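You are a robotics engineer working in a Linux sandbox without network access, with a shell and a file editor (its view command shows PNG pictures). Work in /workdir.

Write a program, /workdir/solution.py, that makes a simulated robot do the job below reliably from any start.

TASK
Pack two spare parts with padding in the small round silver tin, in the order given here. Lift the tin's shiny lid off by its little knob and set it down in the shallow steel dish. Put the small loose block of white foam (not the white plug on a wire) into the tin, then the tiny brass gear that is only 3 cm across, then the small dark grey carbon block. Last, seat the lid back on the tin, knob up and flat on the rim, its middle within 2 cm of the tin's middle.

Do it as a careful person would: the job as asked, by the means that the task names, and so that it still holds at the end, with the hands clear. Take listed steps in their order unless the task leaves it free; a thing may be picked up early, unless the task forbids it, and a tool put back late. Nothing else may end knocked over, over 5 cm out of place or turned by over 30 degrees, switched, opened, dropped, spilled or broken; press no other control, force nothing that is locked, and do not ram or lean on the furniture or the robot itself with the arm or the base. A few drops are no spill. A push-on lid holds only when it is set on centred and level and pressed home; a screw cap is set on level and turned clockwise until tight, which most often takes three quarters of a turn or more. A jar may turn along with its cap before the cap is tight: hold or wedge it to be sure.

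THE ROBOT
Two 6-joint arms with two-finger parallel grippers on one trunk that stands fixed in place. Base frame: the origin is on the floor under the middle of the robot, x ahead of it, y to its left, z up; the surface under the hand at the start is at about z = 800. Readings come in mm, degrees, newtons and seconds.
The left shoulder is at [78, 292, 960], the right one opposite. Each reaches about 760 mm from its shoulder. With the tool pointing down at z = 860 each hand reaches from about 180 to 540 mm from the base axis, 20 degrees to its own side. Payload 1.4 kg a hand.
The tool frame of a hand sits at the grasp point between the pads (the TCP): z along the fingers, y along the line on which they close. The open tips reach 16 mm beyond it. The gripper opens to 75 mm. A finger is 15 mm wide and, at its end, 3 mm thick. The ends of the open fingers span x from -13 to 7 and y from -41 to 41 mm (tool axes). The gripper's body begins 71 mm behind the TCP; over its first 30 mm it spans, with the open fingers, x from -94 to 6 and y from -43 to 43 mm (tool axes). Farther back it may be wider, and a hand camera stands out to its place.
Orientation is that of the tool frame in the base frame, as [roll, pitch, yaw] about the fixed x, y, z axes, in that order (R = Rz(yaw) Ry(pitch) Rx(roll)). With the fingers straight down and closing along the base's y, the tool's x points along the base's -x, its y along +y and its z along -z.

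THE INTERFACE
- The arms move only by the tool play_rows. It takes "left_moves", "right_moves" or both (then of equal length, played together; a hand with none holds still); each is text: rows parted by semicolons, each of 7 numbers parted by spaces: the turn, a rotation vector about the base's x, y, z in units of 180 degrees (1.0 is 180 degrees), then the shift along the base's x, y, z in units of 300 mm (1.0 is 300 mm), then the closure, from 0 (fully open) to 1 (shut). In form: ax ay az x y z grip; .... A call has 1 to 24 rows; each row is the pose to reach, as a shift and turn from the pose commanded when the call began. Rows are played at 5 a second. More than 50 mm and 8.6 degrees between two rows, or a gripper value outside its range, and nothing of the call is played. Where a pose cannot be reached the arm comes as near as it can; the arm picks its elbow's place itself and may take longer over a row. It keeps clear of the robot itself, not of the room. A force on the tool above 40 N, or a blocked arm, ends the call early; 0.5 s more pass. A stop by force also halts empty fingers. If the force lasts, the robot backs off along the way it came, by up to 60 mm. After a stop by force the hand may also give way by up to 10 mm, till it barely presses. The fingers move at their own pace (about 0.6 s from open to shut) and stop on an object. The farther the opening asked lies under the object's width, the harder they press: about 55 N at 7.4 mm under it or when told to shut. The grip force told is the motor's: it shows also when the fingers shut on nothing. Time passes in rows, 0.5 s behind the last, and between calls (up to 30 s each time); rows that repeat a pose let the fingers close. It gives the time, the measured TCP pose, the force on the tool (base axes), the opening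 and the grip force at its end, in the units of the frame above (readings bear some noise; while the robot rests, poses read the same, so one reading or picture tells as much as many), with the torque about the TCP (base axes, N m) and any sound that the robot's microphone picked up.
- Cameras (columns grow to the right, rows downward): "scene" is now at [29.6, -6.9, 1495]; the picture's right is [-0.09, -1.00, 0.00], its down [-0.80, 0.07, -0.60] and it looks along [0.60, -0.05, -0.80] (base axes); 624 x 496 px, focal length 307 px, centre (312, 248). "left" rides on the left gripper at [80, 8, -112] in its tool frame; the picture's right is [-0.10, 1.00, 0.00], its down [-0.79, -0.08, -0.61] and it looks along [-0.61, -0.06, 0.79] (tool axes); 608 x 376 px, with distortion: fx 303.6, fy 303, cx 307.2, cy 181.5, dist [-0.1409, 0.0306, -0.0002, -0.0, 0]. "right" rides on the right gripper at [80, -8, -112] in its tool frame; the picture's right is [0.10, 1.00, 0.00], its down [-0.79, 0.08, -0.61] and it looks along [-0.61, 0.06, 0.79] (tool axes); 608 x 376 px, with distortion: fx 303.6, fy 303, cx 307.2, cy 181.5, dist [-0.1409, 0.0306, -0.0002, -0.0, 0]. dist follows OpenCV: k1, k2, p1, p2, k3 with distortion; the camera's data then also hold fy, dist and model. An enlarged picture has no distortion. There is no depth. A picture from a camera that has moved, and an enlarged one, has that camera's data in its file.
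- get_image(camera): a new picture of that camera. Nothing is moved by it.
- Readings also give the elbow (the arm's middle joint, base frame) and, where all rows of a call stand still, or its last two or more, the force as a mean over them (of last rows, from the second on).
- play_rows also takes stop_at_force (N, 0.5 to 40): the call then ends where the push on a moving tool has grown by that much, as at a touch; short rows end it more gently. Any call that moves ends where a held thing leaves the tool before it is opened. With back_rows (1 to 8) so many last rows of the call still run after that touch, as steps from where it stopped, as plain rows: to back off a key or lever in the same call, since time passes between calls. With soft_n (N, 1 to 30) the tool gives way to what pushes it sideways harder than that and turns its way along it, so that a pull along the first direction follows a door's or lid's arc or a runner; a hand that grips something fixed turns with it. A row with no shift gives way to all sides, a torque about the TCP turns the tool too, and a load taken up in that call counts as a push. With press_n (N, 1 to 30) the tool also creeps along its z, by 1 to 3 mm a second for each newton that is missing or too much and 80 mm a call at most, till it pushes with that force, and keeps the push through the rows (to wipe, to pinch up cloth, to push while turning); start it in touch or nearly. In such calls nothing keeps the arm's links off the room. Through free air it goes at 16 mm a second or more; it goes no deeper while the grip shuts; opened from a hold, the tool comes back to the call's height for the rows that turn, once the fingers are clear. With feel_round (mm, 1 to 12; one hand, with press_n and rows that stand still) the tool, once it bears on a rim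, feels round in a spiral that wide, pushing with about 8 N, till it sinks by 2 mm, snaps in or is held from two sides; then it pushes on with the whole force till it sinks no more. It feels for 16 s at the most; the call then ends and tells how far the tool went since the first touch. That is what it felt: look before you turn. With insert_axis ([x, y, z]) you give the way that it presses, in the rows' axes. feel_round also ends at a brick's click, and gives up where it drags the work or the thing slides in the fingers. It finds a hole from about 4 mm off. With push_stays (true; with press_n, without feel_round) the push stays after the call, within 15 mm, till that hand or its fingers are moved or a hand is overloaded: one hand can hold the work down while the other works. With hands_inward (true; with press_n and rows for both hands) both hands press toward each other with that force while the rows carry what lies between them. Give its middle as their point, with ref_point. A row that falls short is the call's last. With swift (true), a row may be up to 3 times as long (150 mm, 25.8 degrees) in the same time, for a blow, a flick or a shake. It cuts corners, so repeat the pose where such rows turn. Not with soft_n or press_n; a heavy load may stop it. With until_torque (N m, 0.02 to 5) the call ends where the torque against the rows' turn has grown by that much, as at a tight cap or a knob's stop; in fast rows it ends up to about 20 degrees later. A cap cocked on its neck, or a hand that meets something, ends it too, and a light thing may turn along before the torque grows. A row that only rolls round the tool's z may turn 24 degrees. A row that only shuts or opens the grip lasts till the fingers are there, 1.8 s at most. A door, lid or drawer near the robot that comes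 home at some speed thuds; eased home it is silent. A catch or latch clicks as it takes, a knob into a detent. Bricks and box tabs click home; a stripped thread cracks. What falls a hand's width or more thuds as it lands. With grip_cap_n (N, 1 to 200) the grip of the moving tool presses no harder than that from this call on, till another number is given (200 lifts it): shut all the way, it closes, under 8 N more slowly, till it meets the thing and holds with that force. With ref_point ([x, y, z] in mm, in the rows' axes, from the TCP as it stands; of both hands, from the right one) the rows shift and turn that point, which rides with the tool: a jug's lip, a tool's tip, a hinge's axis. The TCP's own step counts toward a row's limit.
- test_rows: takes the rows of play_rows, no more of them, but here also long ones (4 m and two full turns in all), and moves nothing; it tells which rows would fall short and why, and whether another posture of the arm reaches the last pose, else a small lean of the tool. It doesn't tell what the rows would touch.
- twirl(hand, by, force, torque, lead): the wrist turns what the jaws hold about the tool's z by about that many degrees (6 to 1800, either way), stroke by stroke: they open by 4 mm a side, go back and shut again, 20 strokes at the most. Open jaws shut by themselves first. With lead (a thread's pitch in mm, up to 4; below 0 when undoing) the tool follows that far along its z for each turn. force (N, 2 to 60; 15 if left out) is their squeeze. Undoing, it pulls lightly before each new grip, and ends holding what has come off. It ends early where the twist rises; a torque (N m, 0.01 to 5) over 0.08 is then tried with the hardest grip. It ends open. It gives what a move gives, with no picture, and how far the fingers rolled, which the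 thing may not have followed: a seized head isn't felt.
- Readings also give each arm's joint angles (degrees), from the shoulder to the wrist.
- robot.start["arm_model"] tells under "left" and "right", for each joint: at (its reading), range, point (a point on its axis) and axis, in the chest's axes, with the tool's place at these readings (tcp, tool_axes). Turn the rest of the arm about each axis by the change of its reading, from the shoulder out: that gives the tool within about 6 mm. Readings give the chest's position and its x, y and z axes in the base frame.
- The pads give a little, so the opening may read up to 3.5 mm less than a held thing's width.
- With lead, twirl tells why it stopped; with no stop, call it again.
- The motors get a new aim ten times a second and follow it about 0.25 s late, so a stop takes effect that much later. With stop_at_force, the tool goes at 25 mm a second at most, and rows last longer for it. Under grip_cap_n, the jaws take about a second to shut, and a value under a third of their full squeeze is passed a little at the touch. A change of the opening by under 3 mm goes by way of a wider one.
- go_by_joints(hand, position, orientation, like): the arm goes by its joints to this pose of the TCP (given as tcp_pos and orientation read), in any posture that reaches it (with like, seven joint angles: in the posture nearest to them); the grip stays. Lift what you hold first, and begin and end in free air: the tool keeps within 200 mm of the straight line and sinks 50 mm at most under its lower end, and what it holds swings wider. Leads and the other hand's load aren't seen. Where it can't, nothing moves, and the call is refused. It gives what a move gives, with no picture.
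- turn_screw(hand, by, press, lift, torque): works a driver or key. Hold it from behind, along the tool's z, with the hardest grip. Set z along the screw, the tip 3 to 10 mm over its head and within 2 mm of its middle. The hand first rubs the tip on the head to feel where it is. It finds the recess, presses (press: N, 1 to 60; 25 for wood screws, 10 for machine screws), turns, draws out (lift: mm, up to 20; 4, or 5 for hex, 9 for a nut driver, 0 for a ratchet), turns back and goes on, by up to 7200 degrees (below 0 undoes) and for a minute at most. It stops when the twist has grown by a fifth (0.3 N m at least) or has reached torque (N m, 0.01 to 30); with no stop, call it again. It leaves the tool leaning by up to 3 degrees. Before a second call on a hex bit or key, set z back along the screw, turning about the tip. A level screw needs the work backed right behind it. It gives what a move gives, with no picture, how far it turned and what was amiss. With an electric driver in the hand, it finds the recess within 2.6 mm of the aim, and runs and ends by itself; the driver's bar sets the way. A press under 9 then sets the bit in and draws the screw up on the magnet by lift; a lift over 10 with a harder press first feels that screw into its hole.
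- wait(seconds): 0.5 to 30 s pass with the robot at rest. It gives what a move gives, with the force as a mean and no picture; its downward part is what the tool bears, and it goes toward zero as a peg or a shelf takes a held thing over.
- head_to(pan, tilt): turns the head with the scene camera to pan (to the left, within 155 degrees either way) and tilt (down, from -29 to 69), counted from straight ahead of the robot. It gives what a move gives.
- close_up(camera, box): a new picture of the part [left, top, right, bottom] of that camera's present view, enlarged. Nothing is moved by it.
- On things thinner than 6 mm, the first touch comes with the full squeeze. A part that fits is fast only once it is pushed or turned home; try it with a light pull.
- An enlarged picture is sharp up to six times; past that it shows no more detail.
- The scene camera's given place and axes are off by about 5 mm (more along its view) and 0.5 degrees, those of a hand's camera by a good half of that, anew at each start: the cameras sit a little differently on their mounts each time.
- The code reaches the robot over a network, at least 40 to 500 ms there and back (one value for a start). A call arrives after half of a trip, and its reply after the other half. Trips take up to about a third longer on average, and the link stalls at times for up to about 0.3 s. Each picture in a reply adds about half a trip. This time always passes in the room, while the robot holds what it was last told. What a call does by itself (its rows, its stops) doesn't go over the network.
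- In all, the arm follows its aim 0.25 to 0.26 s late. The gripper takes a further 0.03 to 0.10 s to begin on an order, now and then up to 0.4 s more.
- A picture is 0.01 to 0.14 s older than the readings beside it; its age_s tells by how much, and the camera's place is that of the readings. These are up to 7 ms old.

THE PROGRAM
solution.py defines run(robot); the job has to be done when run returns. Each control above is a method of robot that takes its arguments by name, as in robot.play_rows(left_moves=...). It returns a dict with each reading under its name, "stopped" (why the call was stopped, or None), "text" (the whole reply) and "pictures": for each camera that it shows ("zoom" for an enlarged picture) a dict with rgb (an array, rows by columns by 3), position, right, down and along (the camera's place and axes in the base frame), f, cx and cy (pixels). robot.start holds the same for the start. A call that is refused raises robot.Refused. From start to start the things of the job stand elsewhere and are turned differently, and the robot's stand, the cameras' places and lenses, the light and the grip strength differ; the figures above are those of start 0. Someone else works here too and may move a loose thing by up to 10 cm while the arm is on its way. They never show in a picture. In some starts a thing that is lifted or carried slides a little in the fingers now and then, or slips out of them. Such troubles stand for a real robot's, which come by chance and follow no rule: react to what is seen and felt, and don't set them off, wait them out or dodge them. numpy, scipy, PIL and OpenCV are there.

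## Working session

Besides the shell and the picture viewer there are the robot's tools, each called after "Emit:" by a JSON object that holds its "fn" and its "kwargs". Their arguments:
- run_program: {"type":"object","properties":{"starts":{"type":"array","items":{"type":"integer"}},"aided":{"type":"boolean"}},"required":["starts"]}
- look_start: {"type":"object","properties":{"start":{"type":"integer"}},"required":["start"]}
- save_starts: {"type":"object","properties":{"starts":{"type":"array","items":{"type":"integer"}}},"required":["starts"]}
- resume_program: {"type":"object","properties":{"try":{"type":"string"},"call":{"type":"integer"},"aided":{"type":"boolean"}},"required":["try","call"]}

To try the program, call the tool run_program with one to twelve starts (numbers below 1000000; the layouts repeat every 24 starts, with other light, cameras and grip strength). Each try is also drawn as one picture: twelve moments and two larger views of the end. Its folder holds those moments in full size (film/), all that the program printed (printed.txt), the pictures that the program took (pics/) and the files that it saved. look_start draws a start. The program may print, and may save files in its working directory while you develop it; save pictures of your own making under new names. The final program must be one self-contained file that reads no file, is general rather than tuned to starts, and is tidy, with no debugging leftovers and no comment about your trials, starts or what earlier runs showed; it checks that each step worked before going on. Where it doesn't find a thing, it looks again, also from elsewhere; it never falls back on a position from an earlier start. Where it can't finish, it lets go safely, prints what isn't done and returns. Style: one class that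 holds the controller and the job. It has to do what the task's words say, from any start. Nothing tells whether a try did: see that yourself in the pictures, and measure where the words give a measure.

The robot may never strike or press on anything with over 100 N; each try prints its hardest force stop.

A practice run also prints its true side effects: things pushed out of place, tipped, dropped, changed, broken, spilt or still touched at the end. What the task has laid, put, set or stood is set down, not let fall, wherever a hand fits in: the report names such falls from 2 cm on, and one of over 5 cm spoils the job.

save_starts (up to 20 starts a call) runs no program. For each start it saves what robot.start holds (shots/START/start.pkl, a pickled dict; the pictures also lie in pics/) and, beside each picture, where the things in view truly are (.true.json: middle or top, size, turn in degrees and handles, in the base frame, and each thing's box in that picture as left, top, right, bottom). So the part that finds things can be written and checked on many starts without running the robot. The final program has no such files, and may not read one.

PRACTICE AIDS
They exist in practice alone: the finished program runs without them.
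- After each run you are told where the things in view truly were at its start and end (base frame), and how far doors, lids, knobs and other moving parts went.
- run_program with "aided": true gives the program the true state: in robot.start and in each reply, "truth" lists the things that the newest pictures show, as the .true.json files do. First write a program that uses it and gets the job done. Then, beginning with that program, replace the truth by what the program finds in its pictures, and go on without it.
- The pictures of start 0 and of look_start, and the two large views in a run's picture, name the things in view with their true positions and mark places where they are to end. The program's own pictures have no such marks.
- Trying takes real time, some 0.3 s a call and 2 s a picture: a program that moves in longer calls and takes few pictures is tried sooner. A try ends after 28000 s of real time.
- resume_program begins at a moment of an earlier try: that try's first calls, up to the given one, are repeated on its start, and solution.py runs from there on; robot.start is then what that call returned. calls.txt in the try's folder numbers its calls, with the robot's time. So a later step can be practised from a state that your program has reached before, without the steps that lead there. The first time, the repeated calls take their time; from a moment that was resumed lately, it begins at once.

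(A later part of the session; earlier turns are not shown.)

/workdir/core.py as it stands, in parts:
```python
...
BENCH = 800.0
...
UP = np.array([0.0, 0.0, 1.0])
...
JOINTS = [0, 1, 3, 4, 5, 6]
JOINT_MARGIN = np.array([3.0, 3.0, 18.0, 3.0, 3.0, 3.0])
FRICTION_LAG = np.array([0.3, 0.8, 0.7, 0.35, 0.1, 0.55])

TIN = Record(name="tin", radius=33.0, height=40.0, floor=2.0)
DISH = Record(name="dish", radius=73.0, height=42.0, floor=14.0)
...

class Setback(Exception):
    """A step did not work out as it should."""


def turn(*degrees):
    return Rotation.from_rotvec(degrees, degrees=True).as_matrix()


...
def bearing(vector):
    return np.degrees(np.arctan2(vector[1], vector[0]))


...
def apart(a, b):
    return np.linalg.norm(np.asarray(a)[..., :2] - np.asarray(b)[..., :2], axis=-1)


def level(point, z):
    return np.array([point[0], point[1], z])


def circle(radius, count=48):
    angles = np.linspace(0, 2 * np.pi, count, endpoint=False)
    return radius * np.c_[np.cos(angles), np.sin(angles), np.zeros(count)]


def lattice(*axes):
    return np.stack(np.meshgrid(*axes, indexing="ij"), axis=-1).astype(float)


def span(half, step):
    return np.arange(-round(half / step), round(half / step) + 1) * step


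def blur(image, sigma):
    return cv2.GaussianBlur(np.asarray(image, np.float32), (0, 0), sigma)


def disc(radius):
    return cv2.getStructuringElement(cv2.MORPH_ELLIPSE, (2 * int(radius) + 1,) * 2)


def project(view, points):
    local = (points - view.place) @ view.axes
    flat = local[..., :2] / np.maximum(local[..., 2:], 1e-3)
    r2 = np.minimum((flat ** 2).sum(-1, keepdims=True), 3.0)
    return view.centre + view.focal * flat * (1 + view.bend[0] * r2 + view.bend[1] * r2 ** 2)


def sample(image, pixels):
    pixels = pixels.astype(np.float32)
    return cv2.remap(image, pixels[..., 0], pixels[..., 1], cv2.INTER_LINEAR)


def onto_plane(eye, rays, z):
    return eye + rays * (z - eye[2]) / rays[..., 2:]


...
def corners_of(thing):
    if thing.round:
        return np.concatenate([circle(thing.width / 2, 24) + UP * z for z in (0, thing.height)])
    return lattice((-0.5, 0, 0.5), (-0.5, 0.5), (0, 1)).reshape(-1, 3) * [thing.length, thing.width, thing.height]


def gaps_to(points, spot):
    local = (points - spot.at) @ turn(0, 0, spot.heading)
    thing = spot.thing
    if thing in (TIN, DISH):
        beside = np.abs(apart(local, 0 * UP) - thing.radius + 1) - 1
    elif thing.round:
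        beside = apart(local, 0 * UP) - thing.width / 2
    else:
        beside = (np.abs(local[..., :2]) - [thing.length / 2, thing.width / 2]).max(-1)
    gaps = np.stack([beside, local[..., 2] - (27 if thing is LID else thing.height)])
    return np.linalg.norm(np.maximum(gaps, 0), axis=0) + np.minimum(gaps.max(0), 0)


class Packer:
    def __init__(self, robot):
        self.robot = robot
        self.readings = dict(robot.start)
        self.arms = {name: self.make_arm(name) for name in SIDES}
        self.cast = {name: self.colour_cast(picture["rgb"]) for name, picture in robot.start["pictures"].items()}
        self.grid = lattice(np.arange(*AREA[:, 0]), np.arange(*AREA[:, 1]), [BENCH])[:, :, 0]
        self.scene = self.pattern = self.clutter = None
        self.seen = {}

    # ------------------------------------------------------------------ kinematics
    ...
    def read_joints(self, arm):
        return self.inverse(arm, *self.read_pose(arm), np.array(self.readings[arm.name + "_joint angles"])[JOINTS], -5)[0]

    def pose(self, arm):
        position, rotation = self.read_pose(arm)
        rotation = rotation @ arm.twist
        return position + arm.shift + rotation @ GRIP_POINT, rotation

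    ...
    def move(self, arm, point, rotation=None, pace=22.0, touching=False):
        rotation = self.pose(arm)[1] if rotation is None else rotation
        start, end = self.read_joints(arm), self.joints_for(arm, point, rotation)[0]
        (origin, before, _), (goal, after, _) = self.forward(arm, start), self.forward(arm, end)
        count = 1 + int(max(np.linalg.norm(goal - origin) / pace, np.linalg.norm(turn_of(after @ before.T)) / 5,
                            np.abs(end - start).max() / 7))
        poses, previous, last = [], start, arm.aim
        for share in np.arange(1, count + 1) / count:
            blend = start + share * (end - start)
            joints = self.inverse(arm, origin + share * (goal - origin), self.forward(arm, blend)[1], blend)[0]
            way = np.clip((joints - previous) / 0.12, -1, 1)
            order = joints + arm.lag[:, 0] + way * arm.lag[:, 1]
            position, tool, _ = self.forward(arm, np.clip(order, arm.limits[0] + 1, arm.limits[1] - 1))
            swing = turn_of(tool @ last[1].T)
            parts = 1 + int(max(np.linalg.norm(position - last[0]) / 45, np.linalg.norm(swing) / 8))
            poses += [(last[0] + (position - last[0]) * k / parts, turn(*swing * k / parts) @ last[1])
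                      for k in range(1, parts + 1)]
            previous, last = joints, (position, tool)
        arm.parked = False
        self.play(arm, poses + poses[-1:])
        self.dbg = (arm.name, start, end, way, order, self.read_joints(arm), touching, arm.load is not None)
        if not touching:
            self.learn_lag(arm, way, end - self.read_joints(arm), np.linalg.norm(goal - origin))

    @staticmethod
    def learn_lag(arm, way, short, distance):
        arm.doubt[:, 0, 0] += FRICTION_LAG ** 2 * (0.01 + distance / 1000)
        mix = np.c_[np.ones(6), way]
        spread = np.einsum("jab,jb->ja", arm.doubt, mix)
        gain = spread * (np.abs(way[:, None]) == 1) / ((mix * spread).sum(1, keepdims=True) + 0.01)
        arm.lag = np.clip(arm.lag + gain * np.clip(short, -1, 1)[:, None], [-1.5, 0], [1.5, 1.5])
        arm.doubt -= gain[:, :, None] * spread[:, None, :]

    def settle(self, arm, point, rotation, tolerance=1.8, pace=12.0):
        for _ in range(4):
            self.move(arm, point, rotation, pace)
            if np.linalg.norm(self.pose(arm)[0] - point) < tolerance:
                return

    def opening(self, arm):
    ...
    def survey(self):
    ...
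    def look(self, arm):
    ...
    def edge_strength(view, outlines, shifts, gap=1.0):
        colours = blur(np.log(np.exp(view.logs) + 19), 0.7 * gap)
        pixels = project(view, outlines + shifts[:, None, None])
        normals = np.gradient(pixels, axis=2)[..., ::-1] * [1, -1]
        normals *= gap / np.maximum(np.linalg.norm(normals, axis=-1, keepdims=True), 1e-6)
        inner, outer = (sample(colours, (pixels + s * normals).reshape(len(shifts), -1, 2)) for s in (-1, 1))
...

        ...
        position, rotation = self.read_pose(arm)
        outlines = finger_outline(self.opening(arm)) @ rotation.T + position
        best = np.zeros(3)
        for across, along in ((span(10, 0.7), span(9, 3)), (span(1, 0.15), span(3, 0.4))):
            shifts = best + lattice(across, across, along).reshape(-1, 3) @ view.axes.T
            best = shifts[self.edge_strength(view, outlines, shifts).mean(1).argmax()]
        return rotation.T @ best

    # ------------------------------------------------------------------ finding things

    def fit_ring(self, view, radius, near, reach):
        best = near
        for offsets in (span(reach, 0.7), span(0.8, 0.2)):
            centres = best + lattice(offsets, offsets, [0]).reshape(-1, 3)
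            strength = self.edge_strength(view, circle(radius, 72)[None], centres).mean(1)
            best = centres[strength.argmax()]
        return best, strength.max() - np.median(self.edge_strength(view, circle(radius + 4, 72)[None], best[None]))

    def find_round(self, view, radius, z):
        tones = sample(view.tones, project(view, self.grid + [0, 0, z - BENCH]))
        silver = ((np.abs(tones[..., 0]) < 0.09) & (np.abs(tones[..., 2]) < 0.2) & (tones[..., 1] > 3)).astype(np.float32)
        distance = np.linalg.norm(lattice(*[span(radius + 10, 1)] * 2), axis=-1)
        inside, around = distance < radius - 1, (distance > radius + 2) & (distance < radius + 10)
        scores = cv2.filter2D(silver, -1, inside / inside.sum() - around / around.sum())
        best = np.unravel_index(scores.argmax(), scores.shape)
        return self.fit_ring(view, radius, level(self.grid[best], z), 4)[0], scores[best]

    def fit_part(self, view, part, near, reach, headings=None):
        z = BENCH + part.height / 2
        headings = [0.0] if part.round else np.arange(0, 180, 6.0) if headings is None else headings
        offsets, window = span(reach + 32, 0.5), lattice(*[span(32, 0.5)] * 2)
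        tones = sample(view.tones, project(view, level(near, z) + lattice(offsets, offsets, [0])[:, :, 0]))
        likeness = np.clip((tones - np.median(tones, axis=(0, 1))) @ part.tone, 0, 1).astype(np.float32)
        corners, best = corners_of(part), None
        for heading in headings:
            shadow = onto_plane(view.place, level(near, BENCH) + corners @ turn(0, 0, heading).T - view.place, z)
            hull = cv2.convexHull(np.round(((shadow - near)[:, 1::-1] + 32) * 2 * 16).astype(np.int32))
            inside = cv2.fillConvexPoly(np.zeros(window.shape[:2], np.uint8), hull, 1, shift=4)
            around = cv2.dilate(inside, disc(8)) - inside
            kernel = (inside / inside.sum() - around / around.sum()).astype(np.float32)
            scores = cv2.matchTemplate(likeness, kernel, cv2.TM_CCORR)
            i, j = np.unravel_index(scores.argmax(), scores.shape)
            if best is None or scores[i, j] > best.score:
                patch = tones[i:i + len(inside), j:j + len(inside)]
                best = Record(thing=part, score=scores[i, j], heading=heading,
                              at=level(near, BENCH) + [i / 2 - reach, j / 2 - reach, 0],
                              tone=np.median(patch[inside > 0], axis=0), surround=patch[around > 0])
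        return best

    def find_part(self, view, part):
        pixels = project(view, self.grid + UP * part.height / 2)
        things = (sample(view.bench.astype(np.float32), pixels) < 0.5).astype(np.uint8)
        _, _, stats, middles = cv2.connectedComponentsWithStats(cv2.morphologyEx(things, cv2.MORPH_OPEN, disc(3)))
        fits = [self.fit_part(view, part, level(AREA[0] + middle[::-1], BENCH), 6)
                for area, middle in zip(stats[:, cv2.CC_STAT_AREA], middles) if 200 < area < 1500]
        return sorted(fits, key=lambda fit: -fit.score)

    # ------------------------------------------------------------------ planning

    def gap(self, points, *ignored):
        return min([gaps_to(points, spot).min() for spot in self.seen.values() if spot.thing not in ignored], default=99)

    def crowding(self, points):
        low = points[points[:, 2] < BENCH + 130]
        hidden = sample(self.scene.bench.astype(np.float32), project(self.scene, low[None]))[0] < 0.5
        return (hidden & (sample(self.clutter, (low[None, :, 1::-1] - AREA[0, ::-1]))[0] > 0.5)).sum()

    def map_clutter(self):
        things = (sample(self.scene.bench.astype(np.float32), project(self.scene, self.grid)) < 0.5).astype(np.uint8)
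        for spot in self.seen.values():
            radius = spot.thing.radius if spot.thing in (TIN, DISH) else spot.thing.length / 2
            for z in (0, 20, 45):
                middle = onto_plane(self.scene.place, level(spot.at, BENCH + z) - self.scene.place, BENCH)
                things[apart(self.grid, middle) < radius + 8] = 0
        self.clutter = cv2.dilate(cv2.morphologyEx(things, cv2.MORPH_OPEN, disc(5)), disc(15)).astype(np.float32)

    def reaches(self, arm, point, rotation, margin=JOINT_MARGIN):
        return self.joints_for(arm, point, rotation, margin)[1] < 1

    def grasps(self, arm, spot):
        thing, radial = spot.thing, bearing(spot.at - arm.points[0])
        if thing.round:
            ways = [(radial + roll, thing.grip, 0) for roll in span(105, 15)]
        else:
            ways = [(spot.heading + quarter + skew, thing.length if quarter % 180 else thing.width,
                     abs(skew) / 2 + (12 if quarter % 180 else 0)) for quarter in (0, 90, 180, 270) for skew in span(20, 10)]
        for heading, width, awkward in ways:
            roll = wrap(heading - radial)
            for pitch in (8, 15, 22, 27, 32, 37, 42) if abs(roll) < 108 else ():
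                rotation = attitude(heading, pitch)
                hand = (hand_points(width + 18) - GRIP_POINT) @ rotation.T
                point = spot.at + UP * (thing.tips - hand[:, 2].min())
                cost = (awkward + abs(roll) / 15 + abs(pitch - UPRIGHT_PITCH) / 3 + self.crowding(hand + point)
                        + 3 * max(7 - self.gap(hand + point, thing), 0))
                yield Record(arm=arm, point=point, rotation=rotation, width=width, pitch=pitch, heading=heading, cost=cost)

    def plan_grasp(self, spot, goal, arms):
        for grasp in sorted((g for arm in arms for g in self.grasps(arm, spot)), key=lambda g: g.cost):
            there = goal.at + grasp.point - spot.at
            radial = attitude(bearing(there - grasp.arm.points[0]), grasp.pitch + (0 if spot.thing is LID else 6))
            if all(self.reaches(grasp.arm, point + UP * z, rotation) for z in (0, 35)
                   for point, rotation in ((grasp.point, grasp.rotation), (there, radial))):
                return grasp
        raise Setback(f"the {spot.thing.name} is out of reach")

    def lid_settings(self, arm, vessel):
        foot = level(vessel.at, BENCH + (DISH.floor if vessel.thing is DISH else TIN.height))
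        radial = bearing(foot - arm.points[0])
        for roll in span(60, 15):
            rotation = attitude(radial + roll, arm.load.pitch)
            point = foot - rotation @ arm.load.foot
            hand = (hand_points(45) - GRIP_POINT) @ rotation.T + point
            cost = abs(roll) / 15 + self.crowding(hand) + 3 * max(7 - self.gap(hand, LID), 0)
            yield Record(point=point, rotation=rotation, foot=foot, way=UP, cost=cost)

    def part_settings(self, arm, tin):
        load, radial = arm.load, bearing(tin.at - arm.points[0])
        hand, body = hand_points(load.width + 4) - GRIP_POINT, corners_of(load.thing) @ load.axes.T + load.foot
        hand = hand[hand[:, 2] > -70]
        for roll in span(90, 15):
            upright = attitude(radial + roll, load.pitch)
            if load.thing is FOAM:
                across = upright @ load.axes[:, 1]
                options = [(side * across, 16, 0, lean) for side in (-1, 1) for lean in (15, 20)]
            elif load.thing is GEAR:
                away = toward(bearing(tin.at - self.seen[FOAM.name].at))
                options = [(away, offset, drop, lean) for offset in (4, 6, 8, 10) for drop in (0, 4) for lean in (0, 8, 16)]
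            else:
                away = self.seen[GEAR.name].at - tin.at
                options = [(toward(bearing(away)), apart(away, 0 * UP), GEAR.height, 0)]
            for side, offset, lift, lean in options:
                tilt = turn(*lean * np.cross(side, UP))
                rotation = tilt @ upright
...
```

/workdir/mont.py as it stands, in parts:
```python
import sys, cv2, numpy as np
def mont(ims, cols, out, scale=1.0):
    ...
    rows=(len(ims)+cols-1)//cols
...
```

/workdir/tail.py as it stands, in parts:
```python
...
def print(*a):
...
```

```bash
cd /workdir/runs/009_start0/pics; python3 - <<'E'
import cv2,sys
sys.path.insert(0,'/workdir')
from mont import mont
ims=[]
for f in '068_left 078_left 103_left 114_left 143_left 152_left 175_right 183_right'.split():
    i=cv2.imread(f+'.png')[0:230,160:460].copy(); cv2.putText(i,f,(2,12),0,0.45,(0,255,255),1); ims.append(i)
mont(ims,4,'/workdir/v/a.png',1.0)
E
```

```text
(no output)
```

View /workdir/v/a.png

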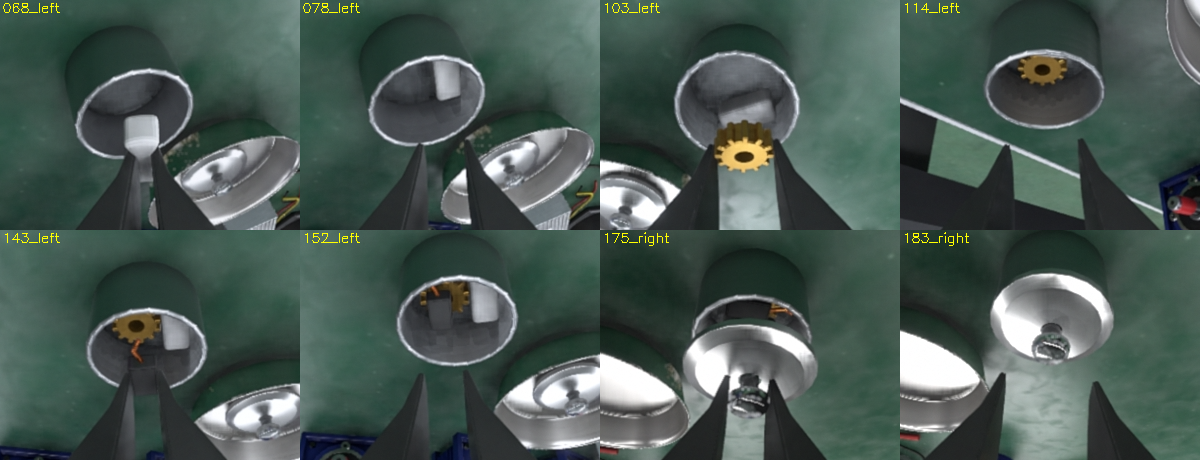

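```bash
cd /workdir; python3 - <<'E'
import pickle,numpy as np
np.set_printoptions(suppress=True,precision=2,linewidth=220,floatmode='fixed')
M=pickle.load(open('runs/009_start0/moves.pkl','rb'))
k=0
for n,s,e,w,o,f,t,l in M:
    if n=='left':
        k+=1
        if k<34:
            print('T' if t else ' ',' | '.join(f'{e[j]:4.0f} d{e[j]-s[j]:6.2f} w{w[j]:4.1f} ff{o[j]-e[j]:5.2f} lag{o[j]-f[j]:5.2f} e{f[j]-e[j]:5.2f}' for j in (1,2,3)))
E
```

```text
   -13 d-17.24 w-1.0 ff-0.80 lag-0.61 e-0.19 |  101 d 11.85 w 1.0 ff 0.70 lag 0.48 e 0.22 |   78 d -9.27 w-1.0 ff-0.35 lag-0.34 e-0.01
    57 d 70.74 w 1.0 ff 0.88 lag 3.36 e-2.47 |   20 d-81.31 w-1.0 ff-0.79 lag-5.98 e 5.19 |   76 d -2.03 w 1.0 ff 0.35 lag 3.25 e-2.90
    55 d  0.76 w 1.0 ff 1.86 lag 0.50 e 1.37 |   48 d 23.28 w 1.0 ff-0.13 lag 0.12 e-0.25 |   54 d-18.39 w-1.0 ff 0.26 lag-0.04 e 0.29
    55 d -1.84 w-1.0 ff-0.85 lag-0.96 e 0.11 |   54 d  5.27 w 1.0 ff 0.11 lag 0.45 e-0.35 |   48 d -6.82 w-1.0 ff 0.02 lag-0.26 e 0.28
    56 d  0.90 w 1.0 ff 0.95 lag 0.59 e 0.37 |   57 d  3.50 w 1.0 ff 0.34 lag 0.04 e 0.30 |   43 d -4.54 w-1.0 ff-0.13 lag 0.03 e-0.16
    56 d -0.37 w-1.0 ff-1.11 lag-1.28 e 0.16 |   57 d -0.30 w-1.0 ff-1.69 lag-0.23 e-1.46 |   43 d  0.16 w 1.0 ff 1.12 lag-0.10 e 1.22
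    56 d -0.16 w-1.0 ff-1.24 lag-0.90 e-0.33 |   57 d  1.46 w 1.0 ff 0.33 lag 0.91 e-0.58 |   43 d -1.22 w-1.0 ff-0.24 lag-0.65 e 0.41
    56 d  0.33 w 1.0 ff 0.76 lag 0.56 e 0.20 |   57 d  0.58 w 1.0 ff 0.71 lag 1.01 e-0.29 |   43 d -0.41 w-1.0 ff-0.42 lag-0.71 e 0.29
    55 d -1.23 w 0.4 ff 0.11 lag-0.24 e 0.36 |   47 d-10.01 w-1.0 ff-0.52 lag-0.17 e-0.34 |   55 d 11.24 w 1.0 ff 0.29 lag 0.30 e-0.01
    34 d-21.81 w-1.0 ff-1.11 lag-1.06 e-0.05 |   85 d 38.97 w 1.0 ff 1.10 lag 0.63 e 0.48 |   38 d-16.70 w-1.0 ff-0.53 lag-0.42 e-0.10
    34 d  0.09 w 0.8 ff 0.45 lag 0.42 e 0.04 |   87 d  0.96 w 1.0 ff 0.68 lag 0.13 e 0.55 |   37 d -1.25 w-1.0 ff-0.45 lag 0.05 e-0.51
    34 d -0.04 w-0.3 ff-0.47 lag-0.43 e-0.03 |   87 d -0.55 w-1.0 ff-0.95 lag 0.10 e-1.05 |   37 d  0.51 w 1.0 ff 0.58 lag-0.30 e 0.88
    34 d  0.03 w 0.3 ff 0.04 lag 0.01 e 0.04 |   87 d  1.05 w 1.0 ff 0.72 lag 0.65 e 0.06 |   37 d -0.88 w-1.0 ff-0.46 lag-0.24 e-0.22
    37 d  2.80 w 1.0 ff 0.66 lag 0.85 e-0.19 |   92 d  4.89 w 1.0 ff 0.68 lag-0.03 e 0.71 |   29 d -7.93 w-1.0 ff-0.37 lag-0.07 e-0.30
T   37 d  0.79 w 1.0 ff 0.82 lag 0.80 e 0.03 |   92 d -0.02 w-0.1 ff-0.37 lag-0.11 e-0.27 |   27 d -1.05 w-1.0 ff-0.22 lag-0.28 e 0.06
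    33 d -4.03 w-1.0 ff-0.92 lag-0.70 e-0.22 |   85 d -7.26 w-1.0 ff-0.80 lag-0.89 e 0.09 |   39 d 12.06 w 1.0 ff 0.31 lag 0.66 e-0.35
    32 d -0.90 w-1.0 ff-0.73 lag-0.84 e 0.11 |   82 d -2.83 w-1.0 ff-0.88 lag-0.66 e-0.22 |   43 d  3.73 w 1.0 ff 0.53 lag 0.52 e 0.01
    32 d  0.22 w 1.0 ff 0.91 lag 0.92 e-0.01 |   60 d-21.98 w-1.0 ff-0.73 lag-0.95 e 0.23 |   64 d 21.76 w 1.0 ff 0.53 lag 0.79 e-0.27
   -15 d-47.14 w-1.0 ff-0.80 lag-0.67 e-0.13 |  100 d 40.11 w-1.0 ff-0.92 lag-0.02 e-0.90 |   78 d 14.02 w 1.0 ff 0.70 lag 0.21 e 0.49
     0 d 14.83 w 1.0 ff 1.04 lag 0.45 e 0.59 |  103 d  3.46 w-1.0 ff-0.07 lag-0.29 e 0.23 |   54 d-25.06 w-1.0 ff-0.29 lag-0.80 e 0.51
     5 d  4.80 w 1.0 ff 0.50 lag 0.39 e 0.10 |  124 d 21.04 w 1.0 ff 0.68 lag 0.37 e 0.31 |   27 d-27.16 w-1.0 ff-0.69 lag-0.39 e-0.29
     9 d  3.63 w 1.0 ff 0.40 lag 0.13 e 0.27 |  127 d  2.62 w 1.0 ff 0.41 lag 0.45 e-0.04 |   21 d -5.96 w-1.0 ff-0.48 lag-0.18 e-0.30
    13 d  3.12 w 1.0 ff 0.20 lag 0.53 e-0.33 |  130 d  2.77 w 1.0 ff 0.44 lag 0.20 e 0.23 |   15 d -6.01 w-1.0 ff-0.32 lag-0.22 e-0.10
     6 d -6.75 w-1.0 ff-1.25 lag-0.82 e-0.43 |  124 d -6.44 w-1.0 ff-0.66 lag-0.85 e 0.20 |   28 d 13.19 w 1.0 ff 0.34 lag 0.40 e-0.06
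    44 d 38.50 w 1.0 ff 0.76 lag 0.57 e 0.19 |   67 d-56.94 w-1.0 ff-0.82 lag-0.92 e 0.10 |   64 d 36.55 w 1.0 ff 0.37 lag 0.66 e-0.29
    52 d  7.83 w-1.0 ff-1.06 lag-1.83 e 0.76 |   55 d-12.23 w 1.0 ff 0.04 lag 1.49 e-1.46 |   80 d 15.85 w-1.0 ff-0.03 lag-0.73 e 0.70
    52 d -0.76 w-1.0 ff-1.60 lag-1.67 e 0.07 |   55 d  1.46 w 1.0 ff 0.72 lag 1.20 e-0.49 |   80 d -0.70 w-1.0 ff-0.41 lag-0.60 e 0.19
    52 d -0.07 w-0.5 ff-1.24 lag-0.84 e-0.40 |   55 d  0.49 w 1.0 ff 0.99 lag 0.37 e 0.62 |   80 d -0.19 w-1.0 ff-0.48 lag-0.25 e-0.23
    53 d  1.33 w 1.0 ff 0.13 lag 0.54 e-0.41 |   62 d  6.66 w 1.0 ff 0.65 lag 0.65 e 0.01 |   71 d -8.34 w-1.0 ff-0.40 lag-0.55 e 0.15
T   53 d  0.73 w 1.0 ff 0.47 lag 0.73 e-0.27 |   63 d  1.01 w 1.0 ff 0.65 lag 0.68 e-0.03 |   70 d -1.55 w-1.0 ff-0.47 lag-0.62 e 0.15
    52 d -0.76 w 0.8 ff 0.29 lag 0.86 e-0.57 |   52 d-10.47 w-1.0 ff-0.46 lag-0.54 e 0.08 |   82 d 12.19 w 1.0 ff 0.24 lag 0.37 e-0.14
    51 d -0.41 w-1.0 ff-1.33 lag-0.34 e-0.99 |   49 d -2.69 w-1.0 ff-0.53 lag-0.78 e 0.26 |   85 d  2.66 w 1.0 ff 0.32 lag 0.39 e-0.07
    39 d-10.97 w-1.0 ff-0.46 lag-0.29 e-0.17 |   49 d -0.81 w-1.0 ff-0.70 lag-0.82 e 0.12 |   85 d  0.07 w 1.0 ff 0.35 lag 0.28 e 0.08
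```

```bash
cd /workdir; cat > off.py <<'E'
import pickle,sys,numpy as np,cv2
from core import *
import core
from mont import mont
np.set_printoptions(suppress=True,linewidth=200,precision=2)
class Fake:
    Refused=RuntimeError
    def __init__(s,st): s.start=st
def load(d):
    st,L=pickle.load(open(d+'/log.pkl','rb')); return Packer(Fake(st)),st,L
def surveys(P,L):
    for i,(c,k,r,_) in enumerate(L):
        if c=='get_image' and k['camera']=='scene':
            it=iter(L[i:]); 
            P.robot.head_to=lambda **k:{}
            P.robot.get_image=P.robot.close_up=lambda **k:next(it)[2]
            for a in P.arms.values(): a.parked=True
            yield i,P.survey(),r
def rgb(v): return np.clip(np.exp(v.logs)-6,0,255).astype(np.uint8)[...,::-1].copy()
def crop(v,p,h,scale):
    u=project(v,np.array(p,float)); M=np.array([[scale,0,h*scale-u[0]*scale],[0,scale,h*scale-u[1]*scale]])
    return cv2.warpAffine(rgb(v),M,(int(2*h*scale),)*2,flags=cv2.INTER_CUBIC)
E
python3 - <<'E'
from off import *
P,st,L=load('runs/009_start0')
a=[];b=[]
for i,v,r in surveys(P,L):
    a.append(crop(v,[412,-2,835],66,1.5)); b.append(crop(v,[550,-60,825],132,.75))
mont(a+b,6,'v/a.png')
E
```

```text
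(no output)
```

View /workdir/v/a.png

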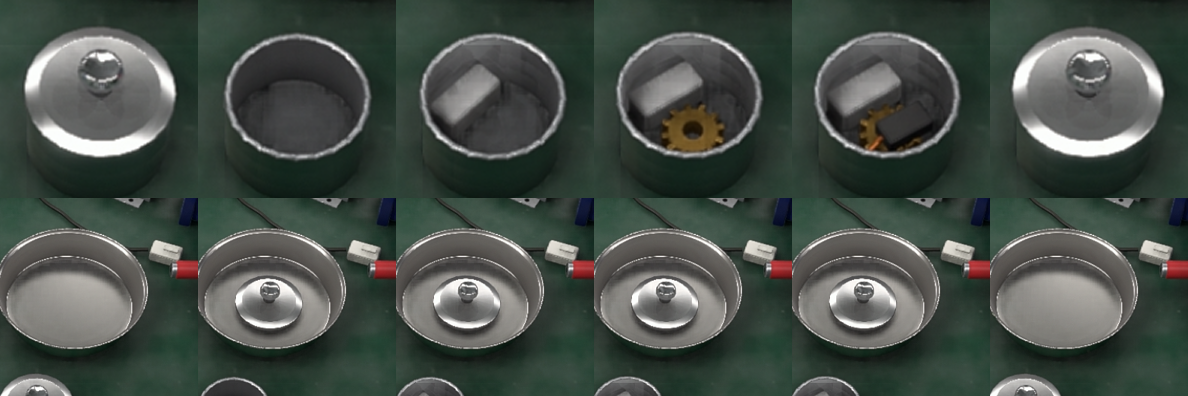

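```bash
cd /workdir; python3 - <<'E'
from off import *
P,st,L=load('runs/009_start0')
out=[]
for i,v,r in surveys(P,L):
    at,sc=P.find_round(v,33,841)
    at,c=P.fit_ring(v,32,level(at,840),3)
    spots=at+lattice(span(40,.5),span(40,.5),[0])[:,:,0]
    lg=sample(v.logs,project(v,spots)); t=sample(v.tones,project(v,spots)); ins=apart(spots,at)<28
    g=np.median(v.tones[v.bench],axis=0)
    print(i,at,round(sc,2),round(c,2),'bench',g,'L pct',np.percentile(t[ins][:,1],[2,10,30,50,70,90]),'RB',np.percentile(t[ins][:,2],[50,90,99]))
    def im(x,a,b): return cv2.cvtColor(np.clip((x-a)/(b-a)*255,0,255).astype(np.uint8)[::-1,::-1].copy(),cv2.COLOR_GRAY2BGR)
    out+= [np.vstack([im(t[...,1],3,5.5),im(t[...,2],0,1.5),im(-t[...,0],-.2,.3)])]
mont(out,6,'v/a.png',1.0)
E
```

```text
5 [411.3  -2.9 840. ] 1.0 0.41 bench [ 0.21  4.28 -0.1 ] L pct [4.37 4.56 4.63 4.72 4.95 5.25] RB [0.01 0.02 0.02]
36 [411.   -1.8 840. ] 1.0 0.83 bench [ 0.21  4.27 -0.1 ] L pct [3.74 3.86 4.03 4.1  4.22 4.31] RB [-0.02 -0.01 -0.  ]
68 [411.2  -0.5 840. ] 1.0 0.84 bench [ 0.21  4.28 -0.1 ] L pct [3.82 3.99 4.16 4.27 4.43 4.93] RB [-0.01  0.02  0.03]
99 [411.7   0.2 840. ] 0.82 0.83 bench [ 0.21  4.28 -0.1 ] L pct [3.31 3.87 4.08 4.26 4.45 4.92] RB [0.01 0.96 1.25]
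131 [411.9   0.2 840. ] 0.89 0.84 bench [ 0.21  4.28 -0.1 ] L pct [3.05 3.76 4.03 4.18 4.46 4.93] RB [0.01 0.34 1.16]
159 [411.1  -1.5 840. ] 1.0 0.4 bench [ 0.21  4.28 -0.1 ] L pct [4.39 4.57 4.63 4.72 4.95 5.26] RB [0.01 0.02 0.02]
```

View /workdir/v/a.png

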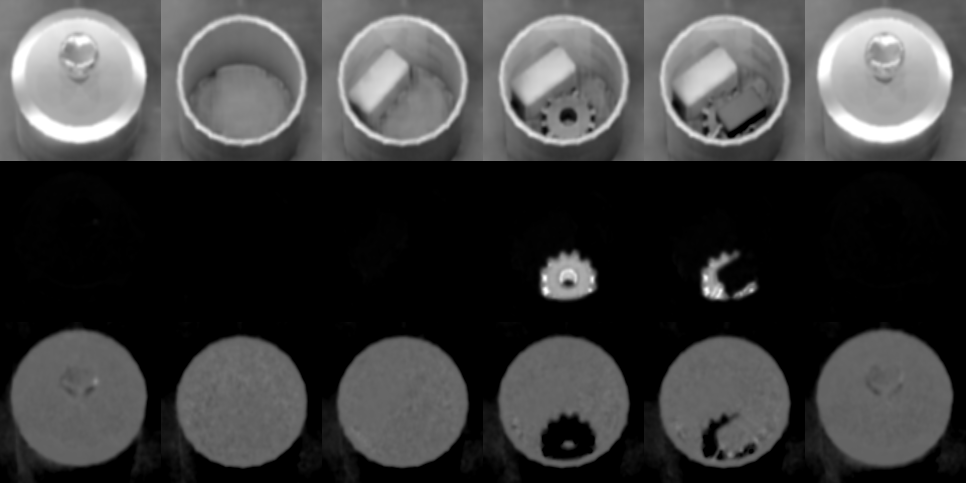

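```bash
cd /workdir; python3 - <<'E'
s=open('core.py').read()
a=s.index('TIN = Record'); b=s.index('class Setback')
s=s[:a]+'''TIN = Record(name="tin", length=66.0, width=66.0, height=40.0, round=True, floor=4.0, rings=((31, 40), (33, 40)))
DISH = Record(name="dish", length=148.0, width=148.0, height=42.0, round=True, floor=14.0, rings=((72, 42), (74, 42)))
LID = Record(name="lid", length=67.0, width=67.0, height=27.0, round=True, rings=((33.5, 2),), grip=19.0, tips=8.0,
             force=30)
FOAM = Record(name="foam block", length=32.0, width=15.0, height=17.0, round=False, tips=4.0, tone=(-4.0, 1.0, 0.0))
GEAR = Record(name="brass gear", length=28.5, width=28.5, height=12.0, round=True, grip=29.0, tips=1.5, force=25,
              tone=(0.0, 0.0, 1.5))
CARBON = Record(name="carbon block", length=22.0, width=14.0, height=9.0, round=False, tips=0.5, force=20,
                tone=(-5.0, -1.2, 0.0))
PARTS = (FOAM, GEAR, CARBON)
STEPS = ((LID, DISH), (FOAM, TIN), (GEAR, TIN), (CARBON, TIN), (LID, TIN))
CARRY_HEIGHT = 53.0
ATTEMPTS = 6


'''+s[b:]
s=s.replace("JOINT_MARGIN = np.array([3.0, 3.0, 18.0,","JOINT_MARGIN = np.array([3.0, 3.0, 26.0,")
s=s.replace("- thing.radius + 1) - 1","- thing.width / 2 + 1) - 1").replace("(27 if thing is LID else thing.height)","thing.height")
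s=s.replace("        self.seen = {}\n","        self.seen, self.lookalikes, self.tin_picture = {}, {}, None\n")
s=s.replace('''        if not touching:
            self.learn_lag(arm, way, end - self.read_joints(arm), np.linalg.norm(goal - origin))
''','''        short = end - self.read_joints(arm)
        if not touching and np.abs(short).max() < 2:
            self.learn_lag(arm, way, short, np.linalg.norm(goal - origin))
''')
s=s.replace('''    def settle(self, arm, point, rotation, tolerance=1.8, pace=12.0):
        for _ in range(4):
            self.move(arm, point, rotation, pace)
            if np.linalg.norm(self.pose(arm)[0] - point) < tolerance:
                return
''','''    def settle(self, arm, point, rotation, below=4.0, above=4.0):
        for _ in range(5):
            self.move(arm, point, rotation, pace=12)
            miss = self.pose(arm)[0] - point
            if np.linalg.norm(miss[:2]) < 2.2 and -below < miss[2] < above:
                return
        if np.linalg.norm(miss) > 8:
            raise Setback(f"the {arm.name} hand does not get to its place")
''')
a=s.index('    # ------------------------------------------------------------------ finding things')
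s=s[:a]+'''    # ------------------------------------------------------------------ finding things

    def fit_round(self, view, thing, near, reach):
        outlines = [circle(radius, 72) + UP * z for radius, z in thing.rings]
        if thing is LID:
            ray = near + UP * 17.5 - view.place
            facing = Rotation.align_vectors([ray], [UP])[0]
            outlines.append(facing.apply(circle(thing.grip / 2, 72)) + UP * 17.5)
        best = near
        for offsets in (span(reach, 0.7), span(0.8, 0.2)):
            feet = best + lattice(offsets, offsets, [0]).reshape(-1, 3)
            strength = self.edge_strength(view, np.array(outlines), feet).mean(1)
            best = feet[strength.argmax()]
        beside = self.edge_strength(view, np.array(outlines), best + circle(6, 12)).mean()
        return Record(thing=thing, at=best, heading=0.0, score=strength.max() - beside)

    def find_round(self, view, thing, foot):
        radius, z = thing.rings[-1]
        tones = sample(view.tones, project(view, self.grid + UP * (foot + z - BENCH)))
        silver = ((np.abs(tones[..., 0]) < 0.1) & (tones[..., 1] > 3)).astype(np.float32)
        distance = np.linalg.norm(lattice(*[span(radius + 10, 1)] * 2), axis=-1)
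        inside, around = (distance < radius - 1) & (distance > radius / 2), (distance > radius + 2) & (distance < radius + 10)
        scores = cv2.filter2D(silver, -1, inside / inside.sum() - around / around.sum())
        return [self.fit_round(view, thing, level(self.grid[peak], foot), 5) for peak in peaks(scores, 0.6, 30)[:3]]

    def fit_part(self, view, part, near, reach):
        z = BENCH + part.height / 2
        offsets = span(reach + 32, 0.5)
        pixels = project(view, level(near, z) + lattice(offsets, offsets, [0])[:, :, 0])
        tones, bench = sample(view.tones, pixels), sample(view.bench, pixels) > 0.5
        tones -= np.median(tones[bench] if bench.any() else tones[0], axis=0)
        likeness, best = np.clip(tones @ part.tone, 0, 1).astype(np.float32), None
        for heading in [0.0] if part.round else np.arange(0, 180, 6.0):
            corners = level(near, BENCH) + corners_of(part) @ turn(0, 0, heading).T
            shadow = onto_plane(view.place, corners - view.place, z)
            hull = cv2.convexHull(np.round(((shadow - near)[:, 1::-1] + 32) * 2 * 16).astype(np.int32))
            inside = cv2.fillConvexPoly(np.zeros((129, 129), np.uint8), hull, 1, shift=4)
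            around = cv2.dilate(inside, disc(8)) - inside
            kernel = (inside / inside.sum() - around / around.sum()).astype(np.float32)
            scores = cv2.matchTemplate(likeness, kernel, cv2.TM_CCORR)
            i, j = np.unravel_index(scores.argmax(), scores.shape)
            if best is None or scores[i, j] > best[0]:
                best = scores[i, j], heading, i, j, inside
        score, heading, i, j, inside = best
        window = np.s_[i:i + 129, j:j + 129]
        around = cv2.dilate(inside, disc(20)) > cv2.dilate(inside, disc(4))
        outer = tones[window][around]
        return Record(thing=part, at=level(near, BENCH) + [i / 2 - reach, j / 2 - reach, 0], heading=heading, score=score,
                      tone=np.median(tones[window][inside > 0], axis=0), free=bench[window][around].mean(),
                      wire=((outer[:, 0] < -0.1) & (outer[:, 1] < -0.25)).mean())

    def find_part(self, view, part):
        pixels = project(view, self.grid + UP * part.height / 2)
        tones, bench = sample(view.tones, pixels), sample(view.bench, pixels)
        likeness = np.clip((tones - np.median(tones[bench > 0.5], axis=0)) @ part.tone, 0, 1)
        scores = (blur(likeness, 4) - blur(likeness, 20)) * (blur(bench, 20) > 0.35)
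        fits = [self.fit_part(view, part, self.grid[peak], 7) for peak in peaks(scores, 0.3, 14)[:16]]
        self.dbg_fits = fits
        return sorted(filter(self.is_part, fits), key=lambda fit: 3 * fit.wire - fit.score)

    @staticmethod
    def is_part(fit):
        green, light, yellow = fit.tone
        looks_right = {FOAM.name: light > 0.5 and abs(yellow) < 0.35 and fit.wire < 0.03, GEAR.name: yellow > 0.6,
                       CARBON.name: -0.8 < light < 0.3 and abs(yellow) < 0.35}
        return fit.score > 0.45 and fit.free > 0.45 and looks_right[fit.thing.name]

    @staticmethod
    def tin_is_open(view, tin):
        rings = np.array([circle(radius) for radius in (27, 30, 31, 32, 33)]) + tin.at + UP * TIN.height
        light = sample(view.tones, project(view, rings))[..., 1]
        return np.median(light[1:].max(0) - light[0]) > 0.35

    def look_into_tin(self, view, tin):
        points = tin.at + lattice(span(28, 1), span(28, 1), [TIN.height])[:, :, 0]
        tones, inside = sample(view.tones, project(view, points)), apart(points, tin.at) < 28.5
        tones[..., 1] -= np.percentile(tones[inside][:, 1], 40)
        marks = {FOAM.name: (tones[..., 1] > 0.4) & (tones[..., 2] < 0.25), GEAR.name: tones[..., 2] > 0.5}
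        if CARBON.name in self.seen or self.tin_picture is None:
            self.tin_picture = tones if view is self.scene else self.tin_picture
        if view is self.scene:
            marks[CARBON.name] = (np.abs(tones - self.tin_picture).max(-1) > 0.3) & (tones[..., 1] < 0.2)
        found = {}
        for part in PARTS:
            mark = cv2.morphologyEx((marks.get(part.name, False) & inside).astype(np.uint8), cv2.MORPH_OPEN, disc(1)) > 0
            self.dbg_marks[part.name] = int(mark.sum())
            if mark.sum() > 60:
                middle = onto_plane(view.place, points[mark].mean(0) - view.place, BENCH + TIN.floor + 0.8 * part.height)
                found[part.name] = Record(thing=part, at=level(middle, BENCH + TIN.floor), heading=bearing(middle - tin.at) + 90)
        return found

    def choose(self, thing, fits, least=0.0):
        last = self.seen.get(thing.name) or self.last_seen.get(thing.name)
        fits = [fit for fit in fits if fit.score > least]
        return min(fits, key=lambda fit: (apart(fit.at, last.at) / 400 if last else 0) - fit.score, default=None)

    def read_view(self, view, found):
        def note(thing, fit):
            if fit is not None:
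                found.setdefault(thing.name, fit)

        note(DISH, self.choose(DISH, self.find_round(view, DISH, BENCH), 0.06))
        discs = self.find_round(view, TIN, BENCH)
        opened = [fit for fit in discs if self.tin_is_open(view, fit)]
        note(TIN, self.choose(TIN, opened, 0.15))
        if opened:
            lids = self.find_round(view, LID, BENCH)
            if DISH.name in found:
                lids.append(self.fit_round(view, LID, found[DISH.name].at + UP * DISH.floor, 30))
            note(LID, self.choose(LID, [fit for fit in lids if apart(fit.at, found[TIN.name].at) > 45], 0.1))
            for part in PARTS:
                note(part, self.look_into_tin(view, found[TIN.name]).get(part.name))
        else:
            note(LID, self.choose(LID, self.find_round(view, LID, BENCH + TIN.height), 0.1))
        for part in PARTS:
            note(part, self.choose(part, self.find_part(view, part)))
'''
open('core_new.py','w').write(s)
E
python3 - <<'E'
import sys; sys.path.insert(0,'/workdir')
import os; os.chdir('/workdir')
from off import *
P,st,L=load('runs/009_start0')
def prof(v,at,zs,rs):
    best=[]
    for z in zs:
        for r in rs:
            o=span(4,.5); feet=at+lattice(o,o,[0]).reshape(-1,3)
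            s=P.edge_strength(v,(circle(r,72)+UP*z)[None],feet).mean(1); best.append((round(float(s.max()),2),z,r,(feet[s.argmax()]-at)[:2].round(1).tolist()))
    return best
S=surveys(P,L); i,v,r=next(S)
print('dish scene',[(b[0],b[2],b[3]) for b in prof(v,np.array([551.5,-31.5,800]),[42],np.arange(70,77,1.))])
for i,(c,k,r,state) in enumerate(L):
    if c=='get_image' and k['camera']!='scene' and i in range(20,64):
        P.seen,P.arms=state; P.robot.get_image=lambda camera:r
        w=P.look(P.arms[k['camera']]); T={t['name']:t for t in r['truth']}
        if i<33: print(i,'dish',[(b[0],b[2],b[3]) for b in prof(w,np.array([551.5,-31.5,800]),[42],np.arange(71,77,1.))])
        if i>55: print(i,'tin',[(b[0],b[2],b[3]) for b in prof(w,np.array([411.5,-1,800]),[40],np.arange(30,34.5,.5))])
E
```

```text
dish scene [(0.59, np.float64(70.0), [-4.0, 1.0]), (0.64, np.float64(71.0), [-4.0, 3.5]), (0.73, np.float64(72.0), [-4.0, -1.5]), (0.82, np.float64(73.0), [-4.0, 0.5]), (0.82, np.float64(74.0), [-2.0, 0.5]), (0.96, np.float64(75.0), [-2.0, 0.5]), (0.67, np.float64(76.0), [-1.5, 2.0])]
22 dish [(0.62, np.float64(71.0), [-4.0, 3.0]), (0.63, np.float64(72.0), [-4.0, 1.0]), (0.64, np.float64(73.0), [-1.5, -0.5]), (0.76, np.float64(74.0), [-1.5, 0.5]), (0.61, np.float64(75.0), [-1.0, 1.5]), (0.47, np.float64(76.0), [-0.5, 2.5])]
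31 dish [(0.58, np.float64(71.0), [-2.5, -3.5]), (0.58, np.float64(72.0), [-4.0, 0.5]), (0.57, np.float64(73.0), [-3.0, 0.5]), (0.66, np.float64(74.0), [-2.0, 0.0]), (0.53, np.float64(75.0), [-1.0, -0.5]), (0.47, np.float64(76.0), [0.0, -0.5])]
63 tin [(0.81, np.float64(30.0), [-0.5, 1.5]), (0.82, np.float64(30.5), [-1.5, 2.5]), (0.86, np.float64(31.0), [1.5, 2.0]), (0.88, np.float64(31.5), [1.5, 0.0]), (0.95, np.float64(32.0), [0.0, 1.0]), (1.01, np.float64(32.5), [0.0, 1.0]), (0.91, np.float64(33.0), [0.0, 1.0]), (0.72, np.float64(33.5), [0.5, 0.5]), (0.63, np.float64(34.0), [-0.5, -1.0])]
```

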